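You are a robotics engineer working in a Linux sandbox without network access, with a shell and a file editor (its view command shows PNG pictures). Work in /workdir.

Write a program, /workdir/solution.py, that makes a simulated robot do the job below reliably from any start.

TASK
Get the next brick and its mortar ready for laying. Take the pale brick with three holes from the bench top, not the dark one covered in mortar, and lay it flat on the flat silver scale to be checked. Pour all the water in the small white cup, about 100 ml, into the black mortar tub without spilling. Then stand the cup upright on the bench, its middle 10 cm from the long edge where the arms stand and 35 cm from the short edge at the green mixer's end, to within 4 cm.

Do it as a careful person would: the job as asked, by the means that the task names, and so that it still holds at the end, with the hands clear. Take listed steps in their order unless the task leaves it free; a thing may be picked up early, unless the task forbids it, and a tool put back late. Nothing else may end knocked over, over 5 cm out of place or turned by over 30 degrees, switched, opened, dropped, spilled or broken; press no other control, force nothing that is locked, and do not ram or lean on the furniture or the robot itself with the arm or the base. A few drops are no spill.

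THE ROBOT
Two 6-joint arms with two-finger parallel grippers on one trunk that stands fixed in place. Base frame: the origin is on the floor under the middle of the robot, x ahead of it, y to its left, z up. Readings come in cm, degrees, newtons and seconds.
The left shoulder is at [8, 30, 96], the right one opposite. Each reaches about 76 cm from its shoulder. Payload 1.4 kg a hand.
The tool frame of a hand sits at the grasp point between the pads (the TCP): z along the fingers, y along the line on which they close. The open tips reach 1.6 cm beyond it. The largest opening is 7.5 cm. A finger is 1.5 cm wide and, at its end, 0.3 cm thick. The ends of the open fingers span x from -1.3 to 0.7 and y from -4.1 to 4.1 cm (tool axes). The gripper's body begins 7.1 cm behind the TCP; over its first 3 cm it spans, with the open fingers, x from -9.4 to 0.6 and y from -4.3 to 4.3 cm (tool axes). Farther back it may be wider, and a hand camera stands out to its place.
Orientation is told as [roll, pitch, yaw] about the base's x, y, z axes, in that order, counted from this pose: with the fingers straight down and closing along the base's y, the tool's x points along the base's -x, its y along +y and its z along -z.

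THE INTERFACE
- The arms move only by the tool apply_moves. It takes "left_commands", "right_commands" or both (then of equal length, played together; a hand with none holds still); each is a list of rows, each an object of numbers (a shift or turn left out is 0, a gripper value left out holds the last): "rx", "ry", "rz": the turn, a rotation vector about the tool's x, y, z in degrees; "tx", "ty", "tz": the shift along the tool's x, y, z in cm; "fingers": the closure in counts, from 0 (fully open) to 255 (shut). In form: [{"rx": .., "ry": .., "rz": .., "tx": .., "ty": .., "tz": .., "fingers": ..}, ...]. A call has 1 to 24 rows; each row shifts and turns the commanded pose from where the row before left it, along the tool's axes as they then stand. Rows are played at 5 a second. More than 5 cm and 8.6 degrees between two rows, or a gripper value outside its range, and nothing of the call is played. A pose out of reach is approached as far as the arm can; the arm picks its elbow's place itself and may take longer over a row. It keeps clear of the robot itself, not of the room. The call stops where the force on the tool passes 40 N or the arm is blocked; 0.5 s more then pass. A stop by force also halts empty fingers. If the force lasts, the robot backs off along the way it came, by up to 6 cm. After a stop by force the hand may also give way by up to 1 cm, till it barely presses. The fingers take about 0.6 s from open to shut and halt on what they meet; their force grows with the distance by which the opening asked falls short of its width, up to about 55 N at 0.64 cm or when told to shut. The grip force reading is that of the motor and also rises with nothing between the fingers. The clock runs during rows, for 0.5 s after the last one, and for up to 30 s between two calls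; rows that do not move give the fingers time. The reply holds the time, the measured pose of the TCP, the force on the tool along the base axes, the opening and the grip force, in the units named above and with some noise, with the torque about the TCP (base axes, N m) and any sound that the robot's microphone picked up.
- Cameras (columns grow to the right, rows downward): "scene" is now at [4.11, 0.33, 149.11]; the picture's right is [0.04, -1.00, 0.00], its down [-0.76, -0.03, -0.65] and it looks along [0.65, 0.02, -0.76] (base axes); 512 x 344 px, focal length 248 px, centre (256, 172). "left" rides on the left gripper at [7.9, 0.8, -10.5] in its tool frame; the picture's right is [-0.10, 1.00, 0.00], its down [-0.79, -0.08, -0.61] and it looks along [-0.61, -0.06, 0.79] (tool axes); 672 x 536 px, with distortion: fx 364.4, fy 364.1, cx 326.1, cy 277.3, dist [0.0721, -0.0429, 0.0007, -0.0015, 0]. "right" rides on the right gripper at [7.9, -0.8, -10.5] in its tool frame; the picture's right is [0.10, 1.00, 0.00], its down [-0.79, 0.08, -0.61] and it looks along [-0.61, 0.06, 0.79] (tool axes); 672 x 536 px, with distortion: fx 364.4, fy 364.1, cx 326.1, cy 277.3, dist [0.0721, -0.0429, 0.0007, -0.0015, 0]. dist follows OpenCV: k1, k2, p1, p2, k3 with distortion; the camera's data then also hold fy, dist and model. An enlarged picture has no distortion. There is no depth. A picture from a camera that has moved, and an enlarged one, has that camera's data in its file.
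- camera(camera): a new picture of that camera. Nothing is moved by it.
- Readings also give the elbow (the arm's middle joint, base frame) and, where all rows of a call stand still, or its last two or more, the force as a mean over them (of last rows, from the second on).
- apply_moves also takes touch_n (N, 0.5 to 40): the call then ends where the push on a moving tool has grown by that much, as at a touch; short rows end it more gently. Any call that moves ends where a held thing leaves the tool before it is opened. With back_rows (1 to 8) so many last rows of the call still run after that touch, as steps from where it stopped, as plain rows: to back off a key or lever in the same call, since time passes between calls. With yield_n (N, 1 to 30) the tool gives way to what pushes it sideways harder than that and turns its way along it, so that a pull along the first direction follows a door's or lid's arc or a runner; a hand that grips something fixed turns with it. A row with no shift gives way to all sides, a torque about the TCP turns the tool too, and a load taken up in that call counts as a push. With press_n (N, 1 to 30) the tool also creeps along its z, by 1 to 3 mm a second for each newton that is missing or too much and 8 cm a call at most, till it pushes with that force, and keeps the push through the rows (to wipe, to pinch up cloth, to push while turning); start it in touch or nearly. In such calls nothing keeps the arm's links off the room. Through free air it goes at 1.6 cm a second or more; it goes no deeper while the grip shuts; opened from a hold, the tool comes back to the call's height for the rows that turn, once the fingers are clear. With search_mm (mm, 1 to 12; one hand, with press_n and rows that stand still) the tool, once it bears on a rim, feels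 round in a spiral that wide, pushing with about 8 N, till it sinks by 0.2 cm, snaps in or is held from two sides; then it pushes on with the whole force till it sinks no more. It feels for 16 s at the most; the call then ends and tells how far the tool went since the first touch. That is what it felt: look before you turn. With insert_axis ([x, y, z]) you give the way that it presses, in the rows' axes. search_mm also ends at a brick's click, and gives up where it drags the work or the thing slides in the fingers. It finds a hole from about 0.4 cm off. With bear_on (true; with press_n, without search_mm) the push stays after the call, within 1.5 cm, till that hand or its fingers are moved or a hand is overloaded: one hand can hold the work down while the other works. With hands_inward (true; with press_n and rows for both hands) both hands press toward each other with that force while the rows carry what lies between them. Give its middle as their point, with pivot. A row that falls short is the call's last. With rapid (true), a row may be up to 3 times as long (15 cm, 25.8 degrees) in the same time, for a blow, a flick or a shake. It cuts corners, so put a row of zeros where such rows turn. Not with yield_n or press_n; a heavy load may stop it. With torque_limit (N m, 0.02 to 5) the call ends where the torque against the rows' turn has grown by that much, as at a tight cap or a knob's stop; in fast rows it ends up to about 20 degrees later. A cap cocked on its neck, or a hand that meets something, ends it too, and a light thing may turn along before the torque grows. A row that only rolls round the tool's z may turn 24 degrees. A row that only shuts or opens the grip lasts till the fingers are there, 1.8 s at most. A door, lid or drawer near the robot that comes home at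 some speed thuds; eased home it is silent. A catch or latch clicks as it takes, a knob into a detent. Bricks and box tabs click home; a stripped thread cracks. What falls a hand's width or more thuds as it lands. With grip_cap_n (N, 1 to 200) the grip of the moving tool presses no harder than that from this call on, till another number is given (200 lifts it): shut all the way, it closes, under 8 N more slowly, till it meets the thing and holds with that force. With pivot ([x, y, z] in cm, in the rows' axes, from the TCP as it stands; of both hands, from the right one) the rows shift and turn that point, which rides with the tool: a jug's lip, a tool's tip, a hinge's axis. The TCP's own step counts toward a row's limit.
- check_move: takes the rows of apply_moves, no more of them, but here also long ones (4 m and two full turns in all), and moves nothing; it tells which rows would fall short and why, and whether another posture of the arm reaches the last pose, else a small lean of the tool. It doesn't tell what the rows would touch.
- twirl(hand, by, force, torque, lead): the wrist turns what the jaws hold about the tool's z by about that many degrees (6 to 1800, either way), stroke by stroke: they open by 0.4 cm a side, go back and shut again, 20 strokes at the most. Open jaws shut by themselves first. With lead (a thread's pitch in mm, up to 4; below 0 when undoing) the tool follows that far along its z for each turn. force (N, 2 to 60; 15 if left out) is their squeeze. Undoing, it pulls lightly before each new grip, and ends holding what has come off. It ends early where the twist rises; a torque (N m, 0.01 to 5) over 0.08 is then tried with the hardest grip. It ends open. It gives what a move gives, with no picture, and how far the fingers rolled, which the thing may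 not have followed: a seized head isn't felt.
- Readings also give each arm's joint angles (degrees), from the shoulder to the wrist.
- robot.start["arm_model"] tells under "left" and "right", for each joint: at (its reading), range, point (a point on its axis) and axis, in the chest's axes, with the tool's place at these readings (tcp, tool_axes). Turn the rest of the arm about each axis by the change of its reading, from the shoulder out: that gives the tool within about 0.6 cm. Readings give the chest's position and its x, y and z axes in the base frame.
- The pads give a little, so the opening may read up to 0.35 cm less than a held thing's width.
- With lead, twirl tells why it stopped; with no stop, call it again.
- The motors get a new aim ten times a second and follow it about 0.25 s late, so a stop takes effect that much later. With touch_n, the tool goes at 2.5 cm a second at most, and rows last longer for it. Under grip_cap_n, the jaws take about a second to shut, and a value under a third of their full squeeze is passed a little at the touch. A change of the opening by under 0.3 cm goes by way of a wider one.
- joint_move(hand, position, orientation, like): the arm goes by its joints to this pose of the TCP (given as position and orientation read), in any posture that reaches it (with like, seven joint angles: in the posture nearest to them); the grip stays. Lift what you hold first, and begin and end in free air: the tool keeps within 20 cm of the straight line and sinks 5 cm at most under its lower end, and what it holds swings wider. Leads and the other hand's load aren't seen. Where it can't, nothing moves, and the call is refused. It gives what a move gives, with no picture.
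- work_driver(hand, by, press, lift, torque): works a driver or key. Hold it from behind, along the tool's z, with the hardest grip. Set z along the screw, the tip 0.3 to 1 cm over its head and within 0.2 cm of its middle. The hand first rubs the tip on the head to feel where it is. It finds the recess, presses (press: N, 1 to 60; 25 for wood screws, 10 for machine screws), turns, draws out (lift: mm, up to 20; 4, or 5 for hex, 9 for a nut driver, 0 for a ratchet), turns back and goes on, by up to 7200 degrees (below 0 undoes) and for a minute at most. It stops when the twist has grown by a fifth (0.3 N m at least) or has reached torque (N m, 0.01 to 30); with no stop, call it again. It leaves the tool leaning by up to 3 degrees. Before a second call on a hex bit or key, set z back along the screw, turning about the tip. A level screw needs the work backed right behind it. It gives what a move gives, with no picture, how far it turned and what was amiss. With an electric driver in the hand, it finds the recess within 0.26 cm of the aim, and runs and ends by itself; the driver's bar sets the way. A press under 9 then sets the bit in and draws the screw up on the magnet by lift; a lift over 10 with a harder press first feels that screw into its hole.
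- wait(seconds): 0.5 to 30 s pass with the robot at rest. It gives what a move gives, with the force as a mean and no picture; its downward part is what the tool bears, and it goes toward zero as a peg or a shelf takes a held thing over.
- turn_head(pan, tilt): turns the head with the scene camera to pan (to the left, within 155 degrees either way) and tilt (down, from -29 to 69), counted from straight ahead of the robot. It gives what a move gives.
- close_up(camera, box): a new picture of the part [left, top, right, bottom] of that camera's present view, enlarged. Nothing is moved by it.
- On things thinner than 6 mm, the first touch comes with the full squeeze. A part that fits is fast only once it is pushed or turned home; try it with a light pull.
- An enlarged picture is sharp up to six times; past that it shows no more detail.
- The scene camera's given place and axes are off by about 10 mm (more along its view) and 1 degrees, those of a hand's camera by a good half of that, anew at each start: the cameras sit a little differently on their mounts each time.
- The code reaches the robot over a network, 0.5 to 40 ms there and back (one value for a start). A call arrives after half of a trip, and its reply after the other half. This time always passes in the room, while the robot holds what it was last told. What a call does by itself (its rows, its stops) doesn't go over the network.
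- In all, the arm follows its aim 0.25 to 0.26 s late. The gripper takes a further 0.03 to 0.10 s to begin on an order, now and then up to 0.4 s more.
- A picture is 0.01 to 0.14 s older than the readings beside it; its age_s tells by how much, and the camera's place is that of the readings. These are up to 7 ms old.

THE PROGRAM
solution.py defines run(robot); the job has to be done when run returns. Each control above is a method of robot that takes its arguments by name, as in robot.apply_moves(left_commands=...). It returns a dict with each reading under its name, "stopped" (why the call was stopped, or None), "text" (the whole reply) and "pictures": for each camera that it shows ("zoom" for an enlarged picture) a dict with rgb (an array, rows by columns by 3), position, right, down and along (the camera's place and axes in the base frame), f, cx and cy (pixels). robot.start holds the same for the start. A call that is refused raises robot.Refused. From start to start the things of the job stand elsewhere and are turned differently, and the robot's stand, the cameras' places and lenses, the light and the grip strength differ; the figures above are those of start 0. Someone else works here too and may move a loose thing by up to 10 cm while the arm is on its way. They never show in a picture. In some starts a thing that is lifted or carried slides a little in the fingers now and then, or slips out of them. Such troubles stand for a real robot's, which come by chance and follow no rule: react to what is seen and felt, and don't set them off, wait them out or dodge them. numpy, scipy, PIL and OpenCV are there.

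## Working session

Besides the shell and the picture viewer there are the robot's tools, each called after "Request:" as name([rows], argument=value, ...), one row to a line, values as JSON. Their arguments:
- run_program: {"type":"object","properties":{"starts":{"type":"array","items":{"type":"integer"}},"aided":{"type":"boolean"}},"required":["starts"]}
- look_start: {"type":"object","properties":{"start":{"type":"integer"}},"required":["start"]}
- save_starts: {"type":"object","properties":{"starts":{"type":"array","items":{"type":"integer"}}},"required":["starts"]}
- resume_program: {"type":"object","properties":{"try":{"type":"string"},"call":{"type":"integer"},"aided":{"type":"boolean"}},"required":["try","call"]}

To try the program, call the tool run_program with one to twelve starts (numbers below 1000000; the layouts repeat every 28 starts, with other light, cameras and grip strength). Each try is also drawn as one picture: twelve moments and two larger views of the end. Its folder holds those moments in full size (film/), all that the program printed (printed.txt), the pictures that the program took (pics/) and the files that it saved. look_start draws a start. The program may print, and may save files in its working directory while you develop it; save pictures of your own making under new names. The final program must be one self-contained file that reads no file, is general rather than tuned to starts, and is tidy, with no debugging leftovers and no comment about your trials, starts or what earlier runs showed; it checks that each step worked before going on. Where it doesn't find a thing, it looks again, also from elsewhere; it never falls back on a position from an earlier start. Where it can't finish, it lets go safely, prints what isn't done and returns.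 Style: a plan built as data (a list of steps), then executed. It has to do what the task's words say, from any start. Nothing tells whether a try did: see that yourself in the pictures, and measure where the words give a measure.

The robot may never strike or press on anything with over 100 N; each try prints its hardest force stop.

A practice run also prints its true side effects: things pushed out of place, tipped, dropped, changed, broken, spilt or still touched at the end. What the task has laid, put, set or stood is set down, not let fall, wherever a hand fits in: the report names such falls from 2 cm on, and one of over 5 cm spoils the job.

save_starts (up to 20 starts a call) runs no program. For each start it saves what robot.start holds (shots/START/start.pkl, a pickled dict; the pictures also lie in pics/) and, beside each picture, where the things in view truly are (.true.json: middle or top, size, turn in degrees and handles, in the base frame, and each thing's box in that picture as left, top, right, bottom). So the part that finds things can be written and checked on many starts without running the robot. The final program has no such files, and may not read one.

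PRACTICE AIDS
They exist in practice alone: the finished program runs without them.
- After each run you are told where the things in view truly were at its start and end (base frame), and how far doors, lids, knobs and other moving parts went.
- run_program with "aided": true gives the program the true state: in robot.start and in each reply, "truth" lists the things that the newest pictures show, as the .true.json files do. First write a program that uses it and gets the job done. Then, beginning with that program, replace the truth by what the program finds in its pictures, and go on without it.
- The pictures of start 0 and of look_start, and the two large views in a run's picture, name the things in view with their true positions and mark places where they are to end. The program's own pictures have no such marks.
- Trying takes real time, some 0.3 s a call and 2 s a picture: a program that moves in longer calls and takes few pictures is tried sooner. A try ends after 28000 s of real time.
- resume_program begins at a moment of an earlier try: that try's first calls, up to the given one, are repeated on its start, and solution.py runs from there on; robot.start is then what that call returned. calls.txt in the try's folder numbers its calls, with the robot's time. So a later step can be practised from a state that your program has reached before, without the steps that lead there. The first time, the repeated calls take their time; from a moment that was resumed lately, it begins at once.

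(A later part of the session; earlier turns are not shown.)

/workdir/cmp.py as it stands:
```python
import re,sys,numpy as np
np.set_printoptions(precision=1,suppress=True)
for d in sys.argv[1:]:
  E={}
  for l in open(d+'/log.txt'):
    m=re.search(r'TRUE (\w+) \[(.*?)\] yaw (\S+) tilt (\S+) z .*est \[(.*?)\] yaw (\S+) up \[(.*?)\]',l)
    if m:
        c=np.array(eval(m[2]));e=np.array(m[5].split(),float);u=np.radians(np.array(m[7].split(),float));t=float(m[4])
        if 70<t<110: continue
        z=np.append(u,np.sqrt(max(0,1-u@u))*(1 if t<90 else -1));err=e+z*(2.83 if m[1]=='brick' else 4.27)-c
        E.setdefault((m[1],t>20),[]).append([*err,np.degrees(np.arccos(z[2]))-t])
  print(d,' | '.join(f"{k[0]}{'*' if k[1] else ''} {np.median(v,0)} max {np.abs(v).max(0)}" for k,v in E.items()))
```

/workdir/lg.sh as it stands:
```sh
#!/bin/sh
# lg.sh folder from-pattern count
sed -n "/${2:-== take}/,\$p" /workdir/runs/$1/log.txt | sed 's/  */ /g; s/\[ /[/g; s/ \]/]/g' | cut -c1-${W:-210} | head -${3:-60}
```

Request:
run_program(starts=[57,59,60,61,62,63,64,65,67,68,69,56], aided=true)

```text
start 57: the program ran to its end; ended at 196 s after 136 calls; force stops 0; side effects: none; picture: runs/013_start57/film.png
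truly, at the start (base frame, cm): chipped brick middle [48.1, -49.0, 90.8], turned 99.0 degrees; kitchen scale middle [51.0, -18.2, 88.9], turned -90.0 degrees; dosing cup middle [36.6, 9.1, 92.3], turned 44.0 degrees; mortar tub middle [55.0, 1.8, 92.8], turned -90.0 degrees; bench front strip top [45.5, -28.0, 88.0], turned -90.0 degrees; gauging trowel middle [43.0, -80.5, 90.8], turned -90.0 degrees; top tool chest drawer middle [50.2, 11.5, 64.6], slid to 0.0 (shut 0.0, open 37.5); belt direction switch middle [71.7, -60.6, 94.4], turned to -35.0 degrees (shut -35.0, open 35.0); measuring jug middle [68.0, 9.8, 95.2], turned 90.0 degrees; belt speed switch middle [71.7, -67.2, 94.4], turned to -35.0 degrees (shut -35.0, open 35.0)
truly, at the end (base frame, cm): chipped brick middle [51.3, -18.5, 92.6], turned 89.0 degrees; kitchen scale middle [51.0, -18.2, 88.9], turned -90.0 degrees; dosing cup middle [41.8, 19.9, 92.3], turned 104.0 degrees; mortar tub middle [55.1, 2.0, 92.8], turned -91.0 degrees; bench front strip top [45.5, -28.0, 88.0], turned -90.0 degrees; gauging trowel middle [43.0, -80.5, 90.8], turned -90.0 degrees; kitchen scale tare button middle [42.3, -24.7, 89.9], slid to -0.0 (shut 0.0, open 0.2); belt start button middle [65.4, -60.6, 94.3], slid to -0.0 (shut 0.0, open 0.4); belt stop button middle [65.4, -67.2, 94.3], slid to -0.0 (shut 0.0, open 0.4)
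truly, parts that move: top tool chest drawer slides from 0 (shut) to 375 (open) mm: 0 at the start, 0 to 0 on the way, 0 at the end; belt direction switch turns from -35 (shut) to 35 (open) degrees: -35 at the start, -35 to -35 on the way, -35 at the end; belt speed switch turns from -35 (shut) to 35 (open) degrees: -35 at the start, -35 to -35 on the way, -35 at the end; mixer switch turns from -60 (shut) to 60 (open) degrees: -60 at the start, -60 to -60 on the way, -60 at the end; kitchen scale tare button slides from 0 (shut) to 2 (open) mm: -0 at the start, -0 to -0 on the way, -0 at the end; belt start button slides from 0 (shut) to 4 (open) mm: -0 at the start, -0 to -0 on the way, -0 at the end; belt stop button slides from 0 (shut) to 4 (open) mm: -0 at the start, -0 to -0 on the way, -0 at the end; emergency stop slides from 0 (shut) to 7 (open) mm: 0 at the start, 0 to 0 on the way, 0 at the end
All done.

start 59: the program ran to its end; ended at 194 s after 135 calls; force stops 0; side effects: none; picture: runs/013_start59/film.png
truly, at the start (base frame, cm): chipped brick middle [52.5, -35.3, 90.8], turned 50.0 degrees; kitchen scale middle [56.0, -13.6, 88.9], turned -90.0 degrees; dosing cup middle [40.4, 8.4, 92.3], turned -89.0 degrees; mortar tub middle [60.0, 6.4, 92.8], turned -90.0 degrees; bench front strip top [50.5, -33.0, 88.0], turned -90.0 degrees; gauging trowel middle [48.0, -85.5, 90.8], turned -90.0 degrees; belt start button middle [70.4, -65.6, 94.3], slid to -0.0 (shut 0.0, open 0.4); top tool chest drawer middle [55.2, 6.5, 64.6], slid to 0.0 (shut 0.0, open 37.5); belt stop button middle [70.4, -72.2, 94.3], slid to -0.0 (shut 0.0, open 0.4)
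truly, at the end (base frame, cm): chipped brick middle [55.2, -14.2, 92.6], turned 90.0 degrees; kitchen scale middle [56.0, -13.6, 88.9], turned -90.0 degrees; dosing cup middle [46.9, 15.8, 92.3], turned -70.0 degrees; mortar tub middle [60.0, 6.4, 92.8], turned -90.0 degrees; bench front strip top [50.5, -33.0, 88.0], turned -90.0 degrees; gauging trowel middle [48.0, -85.5, 90.8], turned -90.0 degrees
truly, parts that move: belt start button slides from 0 (shut) to 4 (open) mm: -0 at the start, -0 to -0 on the way, -0 at the end; top tool chest drawer slides from 0 (shut) to 375 (open) mm: 0 at the start, 0 to 0 on the way, 0 at the end; belt stop button slides from 0 (shut) to 4 (open) mm: -0 at the start, -0 to -0 on the way, -0 at the end; mixer switch turns from -60 (shut) to 60 (open) degrees: -60 at the start, -60 to -60 on the way, -60 at the end; kitchen scale tare button slides from 0 (shut) to 2 (open) mm: -0 at the start, -0 to -0 on the way, -0 at the end; belt direction switch turns from -35 (shut) to 35 (open) degrees: -35 at the start, -35 to -35 on the way, -35 at the end; belt speed switch turns from -35 (shut) to 35 (open) degrees: -35 at the start, -35 to -35 on the way, -35 at the end; emergency stop slides from 0 (shut) to 7 (open) mm: 0 at the start, 0 to 0 on the way, 0 at the end
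All done.

start 60: the program ran to its end; ended at 195 s after 134 calls; force stops 0; side effects: none; picture: runs/013_start60/film.png
truly, at the start (base frame, cm): chipped brick middle [56.0, -41.0, 90.8], turned 123.0 degrees; kitchen scale middle [56.0, -15.2, 88.9], turned -90.0 degrees; dosing cup middle [45.5, 12.7, 92.3], turned 94.0 degrees; mortar tub middle [60.0, 4.8, 92.8], turned -90.0 degrees; bench front strip top [50.5, -28.0, 88.0], turned -90.0 degrees; gauging trowel middle [48.0, -80.5, 90.8], turned -90.0 degrees; top tool chest drawer middle [55.2, 11.5, 64.6], slid to 0.0 (shut 0.0, open 37.5); belt start button middle [70.4, -60.6, 94.3], slid to -0.0 (shut 0.0, open 0.4); belt stop button middle [70.4, -67.2, 94.3], slid to -0.0 (shut 0.0, open 0.4)
truly, at the end (base frame, cm): chipped brick middle [56.1, -15.0, 92.6], turned 140.0 degrees; kitchen scale middle [56.0, -15.2, 88.9], turned -90.0 degrees; dosing cup middle [46.4, 20.3, 92.3], turned 109.0 degrees; mortar tub middle [60.0, 4.8, 92.8], turned -90.0 degrees; bench front strip top [50.5, -28.0, 88.0], turned -90.0 degrees; gauging trowel middle [48.0, -80.5, 90.8], turned -90.0 degrees
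truly, parts that move: top tool chest drawer slides from 0 (shut) to 375 (open) mm: 0 at the start, 0 to 0 on the way, 0 at the end; belt start button slides from 0 (shut) to 4 (open) mm: -0 at the start, -0 to -0 on the way, -0 at the end; belt stop button slides from 0 (shut) to 4 (open) mm: -0 at the start, -0 to -0 on the way, -0 at the end; mixer switch turns from -60 (shut) to 60 (open) degrees: -60 at the start, -60 to -60 on the way, -60 at the end; kitchen scale tare button slides from 0 (shut) to 2 (open) mm: -0 at the start, -0 to -0 on the way, -0 at the end; belt direction switch turns from -35 (shut) to 35 (open) degrees: -35 at the start, -35 to -35 on the way, -35 at the end; belt speed switch turns from -35 (shut) to 35 (open) degrees: -35 at the start, -35 to -35 on the way, -35 at the end; emergency stop slides from 0 (shut) to 7 (open) mm: 0 at the start, 0 to 0 on the way, 0 at the end
All done.

start 61: the program ran to its end; ended at 212 s after 148 calls; force stops 0; side effects: none; picture: runs/013_start61/film.png
truly, at the start (base frame, cm): chipped brick middle [45.7, -30.3, 90.8], turned -87.0 degrees; kitchen scale middle [46.9, -8.6, 88.9], turned 87.0 degrees; dosing cup middle [41.1, 8.0, 92.3], turned 88.0 degrees; mortar tub middle [55.0, 11.5, 92.8], turned -90.0 degrees; bench front strip top [45.5, -28.0, 88.0], turned -90.0 degrees; top tool chest drawer middle [50.2, 11.5, 64.6], slid to 0.0 (shut 0.0, open 37.5); kitchen scale tare button middle [55.9, -2.6, 89.9], slid to -0.0 (shut 0.0, open 0.2); measuring jug middle [68.0, 19.5, 95.2], turned 90.0 degrees
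truly, at the end (base frame, cm): chipped brick middle [46.8, -7.8, 92.6], turned -92.0 degrees; kitchen scale middle [46.9, -8.6, 88.9], turned 87.0 degrees; dosing cup middle [42.6, 19.4, 92.3], turned 108.0 degrees; mortar tub middle [55.0, 11.5, 92.8], turned -90.0 degrees; bench front strip top [45.5, -28.0, 88.0], turned -90.0 degrees; gauging trowel middle [43.0, -80.5, 90.8], turned -90.0 degrees
truly, parts that move: top tool chest drawer slides from 0 (shut) to 375 (open) mm: 0 at the start, 0 to 0 on the way, 0 at the end; kitchen scale tare button slides from 0 (shut) to 2 (open) mm: -0 at the start, -0 to -0 on the way, -0 at the end; mixer switch turns from -60 (shut) to 60 (open) degrees: -60 at the start, -60 to -60 on the way, -60 at the end; mixer paddle turns from 0 (shut) to 360 (open) degrees: -0 at the start, -0 to -0 on the way, -0 at the end; belt start button slides from 0 (shut) to 4 (open) mm: -0 at the start, -0 to -0 on the way, -0 at the end; belt direction switch turns from -35 (shut) to 35 (open) degrees: -35 at the start, -35 to -35 on the way, -35 at the end; belt stop button slides from 0 (shut) to 4 (open) mm: -0 at the start, -0 to -0 on the way, -0 at the end; belt speed switch turns from -35 (shut) to 35 (open) degrees: -35 at the start, -35 to -35 on the way, -35 at the end
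lay the pale brick flat on the scale: the brick is no longer before the hand
All done.

start 62: the program ran to its end; ended at 197 s after 138 calls; force stops 0; side effects: none; picture: runs/013_start62/film.png
truly, at the start (base frame, cm): chipped brick middle [51.4, -32.0, 90.8], turned 165.0 degrees; kitchen scale middle [56.0, -5.5, 88.9], turned -90.0 degrees; dosing cup middle [46.0, 19.1, 92.3], turned -132.0 degrees; mortar tub middle [60.0, 14.5, 92.8], turned -90.0 degrees; bench front strip top [50.5, -8.0, 88.0], turned -90.0 degrees; kitchen scale tare button middle [47.3, -12.0, 89.9], slid to -0.0 (shut 0.0, open 0.2); gauging trowel middle [48.0, -60.5, 90.8], turned -90.0 degrees; top tool chest drawer middle [55.2, 31.5, 64.6], slid to 0.0 (shut 0.0, open 37.5); belt start button middle [70.4, -40.6, 94.3], slid to -0.0 (shut 0.0, open 0.4); belt stop button middle [70.4, -47.2, 94.3], slid to -0.0 (shut 0.0, open 0.4); measuring jug middle [73.0, 22.6, 95.2], turned 90.0 degrees; second tool chest drawer middle [55.2, 31.5, 51.0], slid to 0.0 (shut 0.0, open 37.5)
truly, at the end (base frame, cm): chipped brick middle [54.6, -5.7, 92.6], turned 171.0 degrees; kitchen scale middle [56.0, -5.5, 88.9], turned -90.0 degrees; dosing cup middle [46.2, 40.8, 92.3], turned -103.0 degrees; mortar tub middle [60.0, 14.5, 92.8], turned -90.0 degrees; gauging trowel middle [48.0, -60.5, 90.8], turned -90.0 degrees
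truly, parts that move: kitchen scale tare button slides from 0 (shut) to 2 (open) mm: -0 at the start, -0 to -0 on the way, -0 at the end; top tool chest drawer slides from 0 (shut) to 375 (open) mm: 0 at the start, 0 to 0 on the way, 0 at the end; belt start button slides from 0 (shut) to 4 (open) mm: -0 at the start, -0 to -0 on the way, -0 at the end; belt stop button slides from 0 (shut) to 4 (open) mm: -0 at the start, -0 to -0 on the way, -0 at the end; second tool chest drawer slides from 0 (shut) to 375 (open) mm: 0 at the start, 0 to 0 on the way, 0 at the end; belt direction switch turns from -35 (shut) to 35 (open) degrees: -35 at the start, -35 to -35 on the way, -35 at the end; belt speed switch turns from -35 (shut) to 35 (open) degrees: -35 at the start, -35 to -35 on the way, -35 at the end; emergency stop slides from 0 (shut) to 7 (open) mm: 0 at the start, 0 to 0 on the way, 0 at the end
All done.

start 63: the program ran to its end; ended at 250 s after 180 calls; force stops 0; side effects: none; picture: runs/013_start63/film.png
truly, at the start (base frame, cm): chipped brick middle [56.5, -50.3, 90.8], turned 82.0 degrees; kitchen scale middle [56.0, -20.1, 88.9], turned -90.0 degrees; dosing cup middle [41.2, 1.3, 92.3], turned 94.0 degrees; mortar tub middle [56.2, 1.2, 92.8], turned -99.0 degrees; bench front strip top [50.5, -28.0, 88.0], turned -90.0 degrees; gauging trowel middle [48.0, -80.5, 90.8], turned -90.0 degrees; top tool chest drawer middle [55.2, 11.5, 64.6], slid to 0.0 (shut 0.0, open 37.5)
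truly, at the end (base frame, cm): chipped brick middle [56.4, -20.3, 92.6], turned 89.0 degrees; kitchen scale middle [56.0, -20.1, 88.9], turned -90.0 degrees; dosing cup middle [46.5, 18.7, 92.3], turned 117.0 degrees; mortar tub middle [56.2, 1.2, 92.8], turned -99.0 degrees; bench front strip top [50.5, -28.0, 88.0], turned -90.0 degrees; gauging trowel middle [48.0, -80.5, 90.8], turned -90.0 degrees; kitchen scale tare button middle [47.3, -26.6, 89.9], slid to -0.0 (shut 0.0, open 0.2)
truly, parts that move: top tool chest drawer slides from 0 (shut) to 375 (open) mm: 0 at the start, 0 to 0 on the way, 0 at the end; mixer switch turns from -60 (shut) to 60 (open) degrees: -60 at the start, -60 to -60 on the way, -60 at the end; kitchen scale tare button slides from 0 (shut) to 2 (open) mm: -0 at the start, -0 to -0 on the way, -0 at the end; belt direction switch turns from -35 (shut) to 35 (open) degrees: -35 at the start, -35 to -35 on the way, -35 at the end; belt speed switch turns from -35 (shut) to 35 (open) degrees: -35 at the start, -35 to -35 on the way, -35 at the end; emergency stop slides from 0 (shut) to 7 (open) mm: 0 at the start, 0 to 0 on the way, 0 at the end; feed power switch turns from 0 (shut) to 90 (open) degrees: 90 at the start, 90 to 90 on the way, 90 at the end; belt start button slides from 0 (shut) to 4 (open) mm: -0 at the start, -0 to -0 on the way, -0 at the end
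lay the pale brick flat on the scale: the right arm stopped: stopped in row 17 (right hand): the arm was blocked; the commanded pose is now the measured one
All done.

start 64: the program ran to its end; ended at 211 s after 144 calls; force stops 0; side effects: none; picture: runs/013_start64/film.png
truly, at the start (base frame, cm): chipped brick middle [47.2, -46.7, 90.8], turned -106.0 degrees; kitchen scale middle [56.0, -18.9, 88.9], turned -90.0 degrees; dosing cup middle [46.6, 0.2, 92.3], turned -74.0 degrees; mortar tub middle [60.0, 1.1, 92.8], turned -90.0 degrees; bench front strip top [50.5, -23.0, 88.0], turned -90.0 degrees; gauging trowel middle [48.0, -75.5, 90.8], turned -90.0 degrees; top tool chest drawer middle [55.2, 16.5, 64.6], slid to 0.0 (shut 0.0, open 37.5)
truly, at the end (base frame, cm): chipped brick middle [56.5, -19.3, 92.6], turned -90.0 degrees; kitchen scale middle [56.0, -18.9, 88.9], turned -90.0 degrees; dosing cup middle [47.3, 24.6, 92.3], turned -54.0 degrees; mortar tub middle [60.0, 1.1, 92.8], turned -90.0 degrees; bench front strip top [50.5, -23.0, 88.0], turned -90.0 degrees; gauging trowel middle [48.0, -75.5, 90.8], turned -90.0 degrees; kitchen scale tare button middle [47.3, -25.4, 89.9], slid to -0.0 (shut 0.0, open 0.2)
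truly, parts that move: top tool chest drawer slides from 0 (shut) to 375 (open) mm: 0 at the start, 0 to 0 on the way, 0 at the end; kitchen scale tare button slides from 0 (shut) to 2 (open) mm: -0 at the start, -0 to -0 on the way, -0 at the end; belt start button slides from 0 (shut) to 4 (open) mm: -0 at the start, -0 to -0 on the way, -0 at the end; belt direction switch turns from -35 (shut) to 35 (open) degrees: -35 at the start, -35 to -35 on the way, -35 at the end; belt speed switch turns from -35 (shut) to 35 (open) degrees: -35 at the start, -35 to -35 on the way, -35 at the end; emergency stop slides from 0 (shut) to 7 (open) mm: 0 at the start, 0 to 0 on the way, 0 at the end; feed power switch turns from 0 (shut) to 90 (open) degrees: 90 at the start, 90 to 90 on the way, 90 at the end; belt stop button slides from 0 (shut) to 4 (open) mm: -0 at the start, -0 to -0 on the way, -0 at the end
lay the pale brick flat on the scale: the brick is no longer before the hand
All done.

start 65: the program ran to its end; ended at 203 s after 144 calls; force stops 0; side effects: none; picture: runs/013_start65/film.png
truly, at the start (base frame, cm): chipped brick middle [58.0, -41.6, 90.8], turned 52.0 degrees; kitchen scale middle [50.3, -15.1, 88.9], turned 76.0 degrees; dosing cup middle [43.2, 11.3, 92.3], turned -159.0 degrees; mortar tub middle [60.0, 7.0, 92.8], turned -90.0 degrees; bench front strip top [50.5, -18.0, 88.0], turned -90.0 degrees; gauging trowel middle [48.0, -70.5, 90.8], turned -90.0 degrees; top tool chest drawer middle [55.2, 21.5, 64.6], slid to 0.0 (shut 0.0, open 37.5); wire brush middle [66.5, -76.0, 90.0], turned -90.0 degrees
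truly, at the end (base frame, cm): chipped brick middle [50.3, -14.7, 92.6], turned 76.0 degrees; kitchen scale middle [50.3, -15.1, 88.9], turned 76.0 degrees; dosing cup middle [47.8, 29.3, 92.3], turned -133.0 degrees; mortar tub middle [60.0, 7.0, 92.8], turned -90.0 degrees; gauging trowel middle [48.0, -70.5, 90.8], turned -90.0 degrees
truly, parts that move: top tool chest drawer slides from 0 (shut) to 375 (open) mm: 0 at the start, 0 to 0 on the way, 0 at the end; belt start button slides from 0 (shut) to 4 (open) mm: -0 at the start, -0 to -0 on the way, -0 at the end; belt stop button slides from 0 (shut) to 4 (open) mm: -0 at the start, -0 to -0 on the way, -0 at the end; belt direction switch turns from -35 (shut) to 35 (open) degrees: -35 at the start, -35 to -35 on the way, -35 at the end; belt speed switch turns from -35 (shut) to 35 (open) degrees: -35 at the start, -35 to -35 on the way, -35 at the end; emergency stop slides from 0 (shut) to 7 (open) mm: 0 at the start, 0 to 0 on the way, 0 at the end; feed power switch turns from 0 (shut) to 90 (open) degrees: 90 at the start, 90 to 90 on the way, 90 at the end; kitchen scale tare button slides from 0 (shut) to 2 (open) mm: -0 at the start, -0 to -0 on the way, -0 at the end
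All done.

start 67: the program ran to its end; ended at 191 s after 133 calls; force stops 0; side effects: none; picture: runs/013_start67/film.png
truly, at the start (base frame, cm): chipped brick middle [48.0, -31.4, 90.8], turned 23.0 degrees; kitchen scale middle [56.0, -10.3, 88.9], turned -90.0 degrees; dosing cup middle [43.8, 9.9, 92.3], turned 47.0 degrees; mortar tub middle [60.0, 9.7, 92.8], turned -90.0 degrees; bench front strip top [50.5, -8.0, 88.0], turned -90.0 degrees; gauging trowel middle [48.0, -60.5, 90.8], turned -90.0 degrees; kitchen scale tare button middle [47.3, -16.8, 89.9], slid to -0.0 (shut 0.0, open 0.2)
truly, at the end (base frame, cm): chipped brick middle [56.7, -10.4, 92.6], turned -10.0 degrees; kitchen scale middle [56.0, -10.3, 88.9], turned -90.0 degrees; dosing cup middle [47.1, 39.4, 92.3], turned 88.0 degrees; mortar tub middle [60.0, 9.7, 92.8], turned -90.0 degrees; gauging trowel middle [48.0, -60.5, 90.8], turned -90.0 degrees
truly, parts that move: kitchen scale tare button slides from 0 (shut) to 2 (open) mm: -0 at the start, -0 to -0 on the way, -0 at the end; belt start button slides from 0 (shut) to 4 (open) mm: -0 at the start, -0 to -0 on the way, -0 at the end; belt direction switch turns from -35 (shut) to 35 (open) degrees: -35 at the start, -35 to -35 on the way, -35 at the end; belt speed switch turns from -35 (shut) to 35 (open) degrees: -35 at the start, -35 to -35 on the way, -35 at the end; emergency stop slides from 0 (shut) to 7 (open) mm: 0 at the start, 0 to 0 on the way, 0 at the end; feed power switch turns from 0 (shut) to 90 (open) degrees: 90 at the start, 90 to 90 on the way, 90 at the end; belt stop button slides from 0 (shut) to 4 (open) mm: -0 at the start, -0 to -0 on the way, -0 at the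 end; top tool chest drawer slides from 0 (shut) to 375 (open) mm: 0 at the start, 0 to 0 on the way, 0 at the end
All done.

start 68: the program ran to its end; ended at 209 s after 149 calls; force stops 0; side effects: none; picture: runs/013_start68/film.png
truly, at the start (base frame, cm): chipped brick middle [52.1, -33.2, 90.8], turned -91.0 degrees; kitchen scale middle [56.0, -11.7, 88.9], turned -90.0 degrees; dosing cup middle [43.6, 20.5, 92.3], turned 97.0 degrees; mortar tub middle [60.0, 8.3, 92.8], turned -90.0 degrees; bench front strip top [50.5, -23.0, 88.0], turned -90.0 degrees; top tool chest drawer middle [55.2, 16.5, 64.6], slid to 0.0 (shut 0.0, open 37.5); gauging trowel middle [48.0, -75.5, 90.8], turned -90.0 degrees
truly, at the end (base frame, cm): chipped brick middle [56.6, -11.9, 92.6], turned -90.0 degrees; kitchen scale middle [56.0, -11.7, 88.9], turned -90.0 degrees; dosing cup middle [47.3, 24.0, 92.3], turned 104.0 degrees; mortar tub middle [60.0, 8.3, 92.8], turned -90.0 degrees; bench front strip top [50.5, -23.0, 88.0], turned -90.0 degrees; gauging trowel middle [48.0, -75.5, 90.8], turned -90.0 degrees
truly, parts that move: top tool chest drawer slides from 0 (shut) to 375 (open) mm: 0 at the start, 0 to 0 on the way, 0 at the end; kitchen scale tare button slides from 0 (shut) to 2 (open) mm: -0 at the start, -0 to -0 on the way, -0 at the end; belt start button slides from 0 (shut) to 4 (open) mm: -0 at the start, -0 to -0 on the way, -0 at the end; belt direction switch turns from -35 (shut) to 35 (open) degrees: -35 at the start, -35 to -35 on the way, -35 at the end; belt stop button slides from 0 (shut) to 4 (open) mm: -0 at the start, -0 to -0 on the way, -0 at the end; belt speed switch turns from -35 (shut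) to 35 (open) degrees: -35 at the start, -35 to -35 on the way, -35 at the end; emergency stop slides from 0 (shut) to 7 (open) mm: 0 at the start, 0 to 0 on the way, 0 at the end; feed power switch turns from 0 (shut) to 90 (open) degrees: 90 at the start, 90 to 90 on the way, 90 at the end
lay the pale brick flat on the scale: the brick is no longer where it was seen
All done.

start 69: the program ran to its end; ended at 198 s after 137 calls; force stops 0; side effects: none; picture: runs/013_start69/film.png
truly, at the start (base frame, cm): chipped brick middle [51.6, -47.1, 90.8], turned 3.0 degrees; kitchen scale middle [56.0, -23.5, 88.9], turned -90.0 degrees; dosing cup middle [44.5, -3.9, 92.3], turned 52.0 degrees; mortar tub middle [60.0, -3.5, 92.8], turned -90.0 degrees; bench front strip top [50.5, -33.0, 88.0], turned -90.0 degrees; gauging trowel middle [48.0, -85.5, 90.8], turned -90.0 degrees; top tool chest drawer middle [55.2, 6.5, 64.6], slid to 0.0 (shut 0.0, open 37.5)
truly, at the end (base frame, cm): chipped brick middle [55.6, -21.0, 92.6], turned 10.0 degrees; kitchen scale middle [56.0, -23.5, 88.9], turned -90.0 degrees; dosing cup middle [47.0, 15.1, 92.3], turned 83.0 degrees; mortar tub middle [60.0, -3.5, 92.8], turned -90.0 degrees; bench front strip top [50.5, -33.0, 88.0], turned -90.0 degrees; gauging trowel middle [48.0, -85.5, 90.8], turned -90.0 degrees; kitchen scale tare button middle [47.3, -30.0, 89.9], slid to -0.0 (shut 0.0, open 0.2)
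truly, parts that move: top tool chest drawer slides from 0 (shut) to 375 (open) mm: 0 at the start, 0 to 0 on the way, 0 at the end; mixer switch turns from -60 (shut) to 60 (open) degrees: -60 at the start, -60 to -60 on the way, -60 at the end; kitchen scale tare button slides from 0 (shut) to 2 (open) mm: -0 at the start, -0 to -0 on the way, -0 at the end; belt start button slides from 0 (shut) to 4 (open) mm: -0 at the start, -0 to -0 on the way, -0 at the end; belt direction switch turns from -35 (shut) to 35 (open) degrees: -35 at the start, -35 to -35 on the way, -35 at the end; belt speed switch turns from -35 (shut) to 35 (open) degrees: -35 at the start, -35 to -35 on the way, -35 at the end; emergency stop slides from 0 (shut) to 7 (open) mm: 0 at the start, 0 to 0 on the way, 0 at the end; belt stop button slides from 0 (shut) to 4 (open) mm: -0 at the start, -0 to -0 on the way, -0 at the end
All done.

start 56: the program ran to its end; ended at 187 s after 129 calls; force stops 0; side effects: none; picture: runs/013_start56/film.png
truly, at the start (base frame, cm): chipped brick middle [58.9, -31.5, 90.8], turned 114.0 degrees; kitchen scale middle [56.0, -7.4, 88.9], turned -90.0 degrees; dosing cup middle [43.6, 12.2, 92.3], turned -92.0 degrees; mortar tub middle [60.0, 12.6, 92.8], turned -90.0 degrees; bench front strip top [50.5, -28.0, 88.0], turned -90.0 degrees; kitchen scale tare button middle [47.3, -13.9, 89.9], slid to -0.0 (shut 0.0, open 0.2); top tool chest drawer middle [55.2, 11.5, 64.6], slid to 0.0 (shut 0.0, open 37.5); measuring jug middle [73.0, 20.6, 95.2], turned 90.0 degrees
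truly, at the end (base frame, cm): chipped brick middle [56.2, -7.6, 92.6], turned 131.0 degrees; kitchen scale middle [56.0, -7.4, 88.9], turned -90.0 degrees; dosing cup middle [47.3, 19.5, 92.3], turned -81.0 degrees; mortar tub middle [60.0, 12.6, 92.8], turned -90.0 degrees; bench front strip top [50.5, -28.0, 88.0], turned -90.0 degrees; gauging trowel middle [48.0, -80.5, 90.8], turned -90.0 degrees
truly, parts that move: kitchen scale tare button slides from 0 (shut) to 2 (open) mm: -0 at the start, -0 to -0 on the way, -0 at the end; top tool chest drawer slides from 0 (shut) to 375 (open) mm: 0 at the start, 0 to 0 on the way, 0 at the end; mixer switch turns from -60 (shut) to 60 (open) degrees: -60 at the start, -60 to -60 on the way, -60 at the end; belt start button slides from 0 (shut) to 4 (open) mm: -0 at the start, -0 to -0 on the way, -0 at the end; belt direction switch turns from -35 (shut) to 35 (open) degrees: -35 at the start, -35 to -35 on the way, -35 at the end; belt stop button slides from 0 (shut) to 4 (open) mm: -0 at the start, -0 to -0 on the way, -0 at the end; emergency stop slides from 0 (shut) to 7 (open) mm: 0 at the start, 0 to 0 on the way, 0 at the end; belt speed switch turns from -35 (shut) to 35 (open) degrees: -35 at the start, -35 to -35 on the way, -35 at the end
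All done.
```

```bash
cd /workdir && python3 cmp.py runs/013_*; for s in 61 64 68; do echo "--- $s"; W=170 ./lg.sh 013_start$s "== take" 22; done
```

```text
runs/013_start56 brick [ 0.1  0.3  0.5 -0.7] max [0.3 0.3 0.7 1.6] | cup [ 0.6  0.1 -0.2 -0.9] max [0.8 0.6 0.4 1.9] | cup* [ 0.4  0.3 -0.3  1.3] max [0.6 0.4 0.4 1.4]
runs/013_start57 brick [-0.1  0.5  0.3 -0.7] max [0.3 0.7 0.4 1.6] | cup [ 0.4 -0.   0.3 -1.1] max [0.9 0.5 1.4 1.7] | cup* [ 0.1 -0.3  1.3 -0.9] max [0.3 0.8 1.5 1.7]
runs/013_start59 brick [-0.1  0.9  0.5 -0.7] max [0.4 0.9 0.7 2.1] | cup [ 0.8 -1.2 -0.  -0.1] max [1.2 1.6 0.2 4.9] | cup* [ 0.1 -1.2  0.8  1.2] max [0.1 1.4 1.2 1.3]
runs/013_start60 brick [ 0.3 -0.1  0.4 -0.3] max [0.4 0.3 0.5 1. ] | cup [ 0.8 -0.4 -0.1 -0.2] max [1.2 0.5 0.2 1.6] | cup* [ 0.4 -0.5  0.2  0.8] max [0.5 0.6 0.2 2.8]
runs/013_start61 brick [ 0.6 -0.5  0.8 -0.4] max [0.7 0.7 1.  2.6] | cup [ 0.5  0.4  0.  -1. ] max [0.9 0.6 2.8 3.8] | cup* [ 0.4  0.5 -1.  -0.9] max [0.4 0.6 1.  1.2]
runs/013_start62 brick [ 0.  -0.   0.5 -1.5] max [0.2 0.4 0.7 2.4] | cup [ 1.2 -0.9 -0.1 -0.6] max [1.5 1.5 0.2 1.6] | cup* [ 0.1 -1.4  0.4  0.9] max [0.2 1.4 0.9 1.4]
runs/013_start63 brick [-0.2  0.3  0.4 -0.7] max [0.4 0.4 0.6 2.8] | cup [ 0.7  0.6 -0.2 -3.2] max [1.4 1.  0.3 4.7] | cup* [ 0.3  1.   0.  -1.1] max [0.8 1.3 0.5 1.8]
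runs/013_start64 brick [ 0.1  0.5  0.4 -0.7] max [0.3 0.6 0.6 1.7] | cup [ 0.9  0.2 -0.1 -1.3] max [1.2 0.3 0.2 1.9] | cup* [ 0.5 -0.  -0.2  0.5] max [0.6 0.1 0.3 1.2]
runs/013_start65 brick [ 0.3 -0.2  0.  -0.6] max [0.4 0.3 0.5 0.9] | cup [ 0.4  0.5 -0.2 -1.6] max [0.9 0.7 0.5 1.9] | cup* [ 0.3  0.5 -0.5 -1.3] max [0.4 0.7 0.6 2.4]
runs/013_start67 brick [-0.1  0.2  0.5 -0.2] max [0.2 0.3 0.7 1.4] | cup [ 0.5  0.2 -0.2 -0.9] max [0.6 0.7 0.6 1.9] | cup* [ 0.  -0.4 -0.4  1. ] max [0.4 0.4 0.5 1.7]
runs/013_start68 brick [-0.   0.4  0.3 -1.1] max [0.3 0.5 0.4 2.4] | cup [ 0.8  0.4 -0.5 -0.7] max [1.1 0.7 1.8 1.6] | cup* [ 0.7  0.2 -1.9 -0.2] max [0.8 1.  2.  1.1]
runs/013_start69 brick [-0.1 -0.1  0.5 -0.8] max [0.4 0.3 1.1 2.4] | cup [ 0.4 -0.2 -0.1 -0.7] max [0.8 0.8 0.4 2.1] | cup* [-0.4 -0.1 -0.1  1.3] max [0.7 0.2 0.3 1.9]
--- 61
== take brick right w2.1 [-2.65 0.26 5.1] lean 24.0 roll 0.0 [45.77 -30.34 88.] yaw 92.9 up [0. 0.]
 mv r 38.2 p [44.92 -33.23 100.7] dq [-0.2 -0.6 0.6 -0.2 -0.5 -0.2] F [-6.1, -0.1, -3.4] gap 7.51 lee 14 
 find h fingers 0.79 [44.33 -33.23 101.27] yaw -177.6 up [23.5 0.6]
 find h brick 0.78 [45.22 -30.56 87.3] yaw 94.1 up [2.7 1.8]
 zero [-1.21 -3.13 3.36 -3.23 1.93 -0.91] [-0.19 -0.18 0.56]
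 mv r 42.0 p [45.46 -33.1 96.9] dq [-0.3 -0.7 -0.3 0.2 0.3 -0.1] F [0.0, -0.2, 3.0] gap 4.31 lee 20 
 find h brick 0.13 [46.11 -31.29 87.68] yaw 92.8 up [0. -0.]
## lay the pale brick flat on the scale: the brick is no longer before the hand
== release False [45.67 -30.41 91.82] yaw 92.6 up [-0.8 -0.3]
 mv r 44.9 p [44.94 -33.06 102.27] dq [-0.1 -0.5 0.7 -0.5 0.3 -0.2] F [-4.5, 0.1, -3.1] gap 4.31 lee 6 
 mv r 46.4 p [45.04 -33.12 102.01] dq [-0.2 0.8 -0.6 0.5 0.4 0.5] F [0.6, -0.4, 0.4] gap 4.31 lee 10 
 mv r 49.4 p [22.02 -60.18 103.9] dq [-0.1 0.6 -0.4 0.1 0. 0.1] F [3.2, -4.6, 4.2] gap 7.51 lee 12 
 jump r 50.1 p [21.83 -59.92 104.25] dq [0.4 0.6 -0.7 0.6 -0.6 0.3] F [1.8, -2.4, 2.6] gap 7.51 lee 15 
 find H brick 0.87 [38.57 -31.55 88.13] yaw 96.8 up [0. 0.]
 find H scale 0.95 [47.06 -8.68 87.84] yaw 177.1 up [0. 0.]
== take brick right w2.1 [-2.65 0.26 5.1] lean 24.0 roll 0.0 [38.65 -31.61 88.] yaw 96.8 up [0. 0.]
 mv r 55.2 p [38.38 -34.56 100.93] dq [-0.2 -0.2 -0.5 -0.2 -0.3 -0.2] F [1.5, -1.9, 1.9] gap 7.51 lee 11 
 find h brick 0.80 [38.63 -31.55 87.7] yaw 96.7 up [-0.3 0.1]
 zero [-1.32 -2.69 2.2 -2.31 1.98 -0.77] [-0.12 -0.1 0.5]
 mv r 58.8 p [38.5 -34.47 96.65] dq [-0.2 -0.3 -0.4 0.4 -0.2 0.] F [-0.3, -0.2, 0.7] gap 4.31 lee 22 
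 find h brick 0.76 [38.68 -31.6 87.96] yaw 96.7 up [-0.2 -0.]
 track [-2.83 0.49 8.7] lean 24.1 roll -0.3
--- 64
== take brick right w2.1 [-2.65 0.2 5.1] lean 28.0 roll 0.0 [47.29 -46.71 88.] yaw 74.1 up [0. 0.]
 mv r 39.5 p [44.97 -48.86 100.58] dq [-0.2 -0.9 1.1 -0.2 -0.1 -0.3] F [-5.7, 2.5, -3.4] gap 7.52 lee 16 
 find h fingers 0.81 [46.07 -48.48 100.44] yaw 163.8 up [25.7 -7.9]
 find h brick 0.79 [47.65 -47.41 88.29] yaw 77.0 up [-1.9 1.6]
 zero [0.6 1.67 -2.32 2.82 -1.05 -3.49] [-0.04 0.48 -0.25]
 mv r 43.8 p [45.92 -49.09 96.15] dq [0. 0.2 -0.1 0.1 -0.2 -0.2] F [2.6, -1.4, 1.7] gap 4.29 lee 29 
 find h brick 0.25 [47.89 -45.87 89.03] yaw 74.0 up [-0.1 -0.2]
## lay the pale brick flat on the scale: the brick is no longer before the hand
== release False [46.82 -46.59 91.04] yaw 73.9 up [0.3 -0.]
 mv r 46.6 p [45.21 -48.8 101.56] dq [0.2 0.5 0.7 -0.5 -0.3 -0.2] F [-0.3, 1.3, -2.4] gap 4.29 lee 15 
 mv r 48.3 p [43.89 -48.29 101.75] dq [-0.2 0.6 -0.3 0.3 0. 0.2] F [5.7, -4.4, 3.2] gap 4.29 lee 23 
 mv r 50.6 p [22.19 -60.26 104.05] dq [0. 0.4 -0.4 -0.3 0.3 0.4] F [1.6, -1.8, 0.3] gap 7.51 lee 18 
 jump r 51.4 p [22.08 -59.66 104.] dq [-0.1 -0.5 0.6 -0.4 0.1 0.2] F [-1.3, 2.2, -1.7] gap 7.51 lee 15 
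 find H brick 0.90 [55.45 -48.57 88.08] yaw 71.6 up [0. 0.]
 find H scale 0.94 [56.22 -19.01 87.82] yaw 0.0 up [0. 0.]
== take brick right w2.1 [2.65 0.14 5.1] lean 32.0 roll 0.0 [55.52 -48.63 88.] yaw 71.6 up [0. 0.]
 mv r 56.9 p [54.65 -45.72 100.78] dq [-0.2 -0.2 -0.3 0.3 0. -0.2] F [4.1, -1.3, 3.5] gap 7.51 lee 17 
 find h brick 0.83 [55.44 -48.43 87.99] yaw 71.3 up [0.1 -0.2]
 zero [0.47 2.15 -3.16 3.25 -0.98 -3.02] [-0.06 0.41 -0.51]
 mv r 60.6 p [55.59 -45.97 96.57] dq [-0.1 -0.2 -0.4 0.3 -0. 0.3] F [3.5, -1.8, 1.6] gap 4.3 lee 27 
 find h brick 0.77 [55.62 -48.59 87.98] yaw 71.6 up [-0.2 0.2]
 track [2.46 0.83 8.6] lean 32.1 roll -0.1
--- 68
== take brick right w2.1 [-2.65 0.14 5.1] lean 32.0 roll 0.0 [52.12 -33.25 88.] yaw 89.0 up [0. 0.]
 mv r 37.9 p [49.94 -35.95 100.49] dq [-0.1 -0.5 0.4 0.6 -0.3 -0.3] F [-5.4, 0.6, -2.8] gap 7.5 lee 23 
 find h fingers 0.79 [49.53 -36.06 100.77] yaw 178.6 up [30.1 -0.9]
 find h brick 0.27 [53.25 -33.18 88.04] yaw 87.2 up [-2.5 12.5]
 zero [0. 0. 0. 0. 0. 0.] [0. 0. 0.]
## lay the pale brick flat on the scale: the brick is no longer where it was seen
== release False [50.1 -33.31 95.39] yaw 88.5 up [0.5 0.1]
 mv r 41.1 p [47.96 -35.74 101.79] dq [-0.2 0.8 -0.5 -0.3 0.4 0.4] F [4.5, -1.0, 1.8] gap 7.5 lee 22 
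 mv r 44.1 p [22.18 -59.98 103.95] dq [0.4 0.1 0. -0.2 -0.1 -0.1] F [-0.3, 0.6, -1.1] gap 7.5 lee 15 
 jump r 44.8 p [22.14 -60.01 103.94] dq [0.2 -0. 0.2 -0.4 0. -0.1] F [1.6, -1.5, 1.4] gap 7.5 lee 15 
 find H brick 0.84 [44.49 -36.11 87.98] yaw 83.3 up [0. 0.]
 find H scale 0.97 [56.15 -11.81 87.86] yaw 0.0 up [0. 0.]
== take brick right w2.1 [-2.65 0.14 5.1] lean 32.0 roll 0.0 [44.48 -36.1 88.] yaw 83.3 up [0. 0.]
 mv r 49.6 p [42.35 -38.64 100.72] dq [-0.1 -0.6 0.1 0. -0.3 -0.4] F [0.1, -0.6, 1.1] gap 7.5 lee 26 
 find h brick 0.78 [45.02 -36.19 88.38] yaw 81.5 up [-1.5 -0.2]
 zero [0.07 0.91 -0.77 1.35 0.38 1.76] [-0.14 0.06 -0.31]
 mv r 53.3 p [43.32 -38.68 96.41] dq [-0.1 -0.4 0.1 0. 0.1 0.1] F [1.2, -1.0, 1.8] gap 4.28 lee 37 
 find h brick 0.74 [44.48 -36.1 87.99] yaw 83.2 up [-0.4 -0.]
 track [-2.68 0.8 8.43] lean 31.9 roll -0.1
 mv r 55.6 p [43.75 -38.76 94.72] dq [-0.2 -0.3 -0.6 0.6 0.2 0.4] F [-1.3, -0.9, 2.5] gap 4.28 lee 41 
 mv r 57.1 p [43.96 -38.64 93.43] dq [-0.1 -0.4 -0.6 0.6 0.3 0.4] F [2.2, -1.7, 2.5] gap 4.28 lee 44 
 mv r 58.4 p [44.03 -38.65 92.95] dq [-0. -0.6 -0.5 0.6 0.3 0.2] F [2.5, -0.9, 2.3] gap 4.28 lee 45 
```

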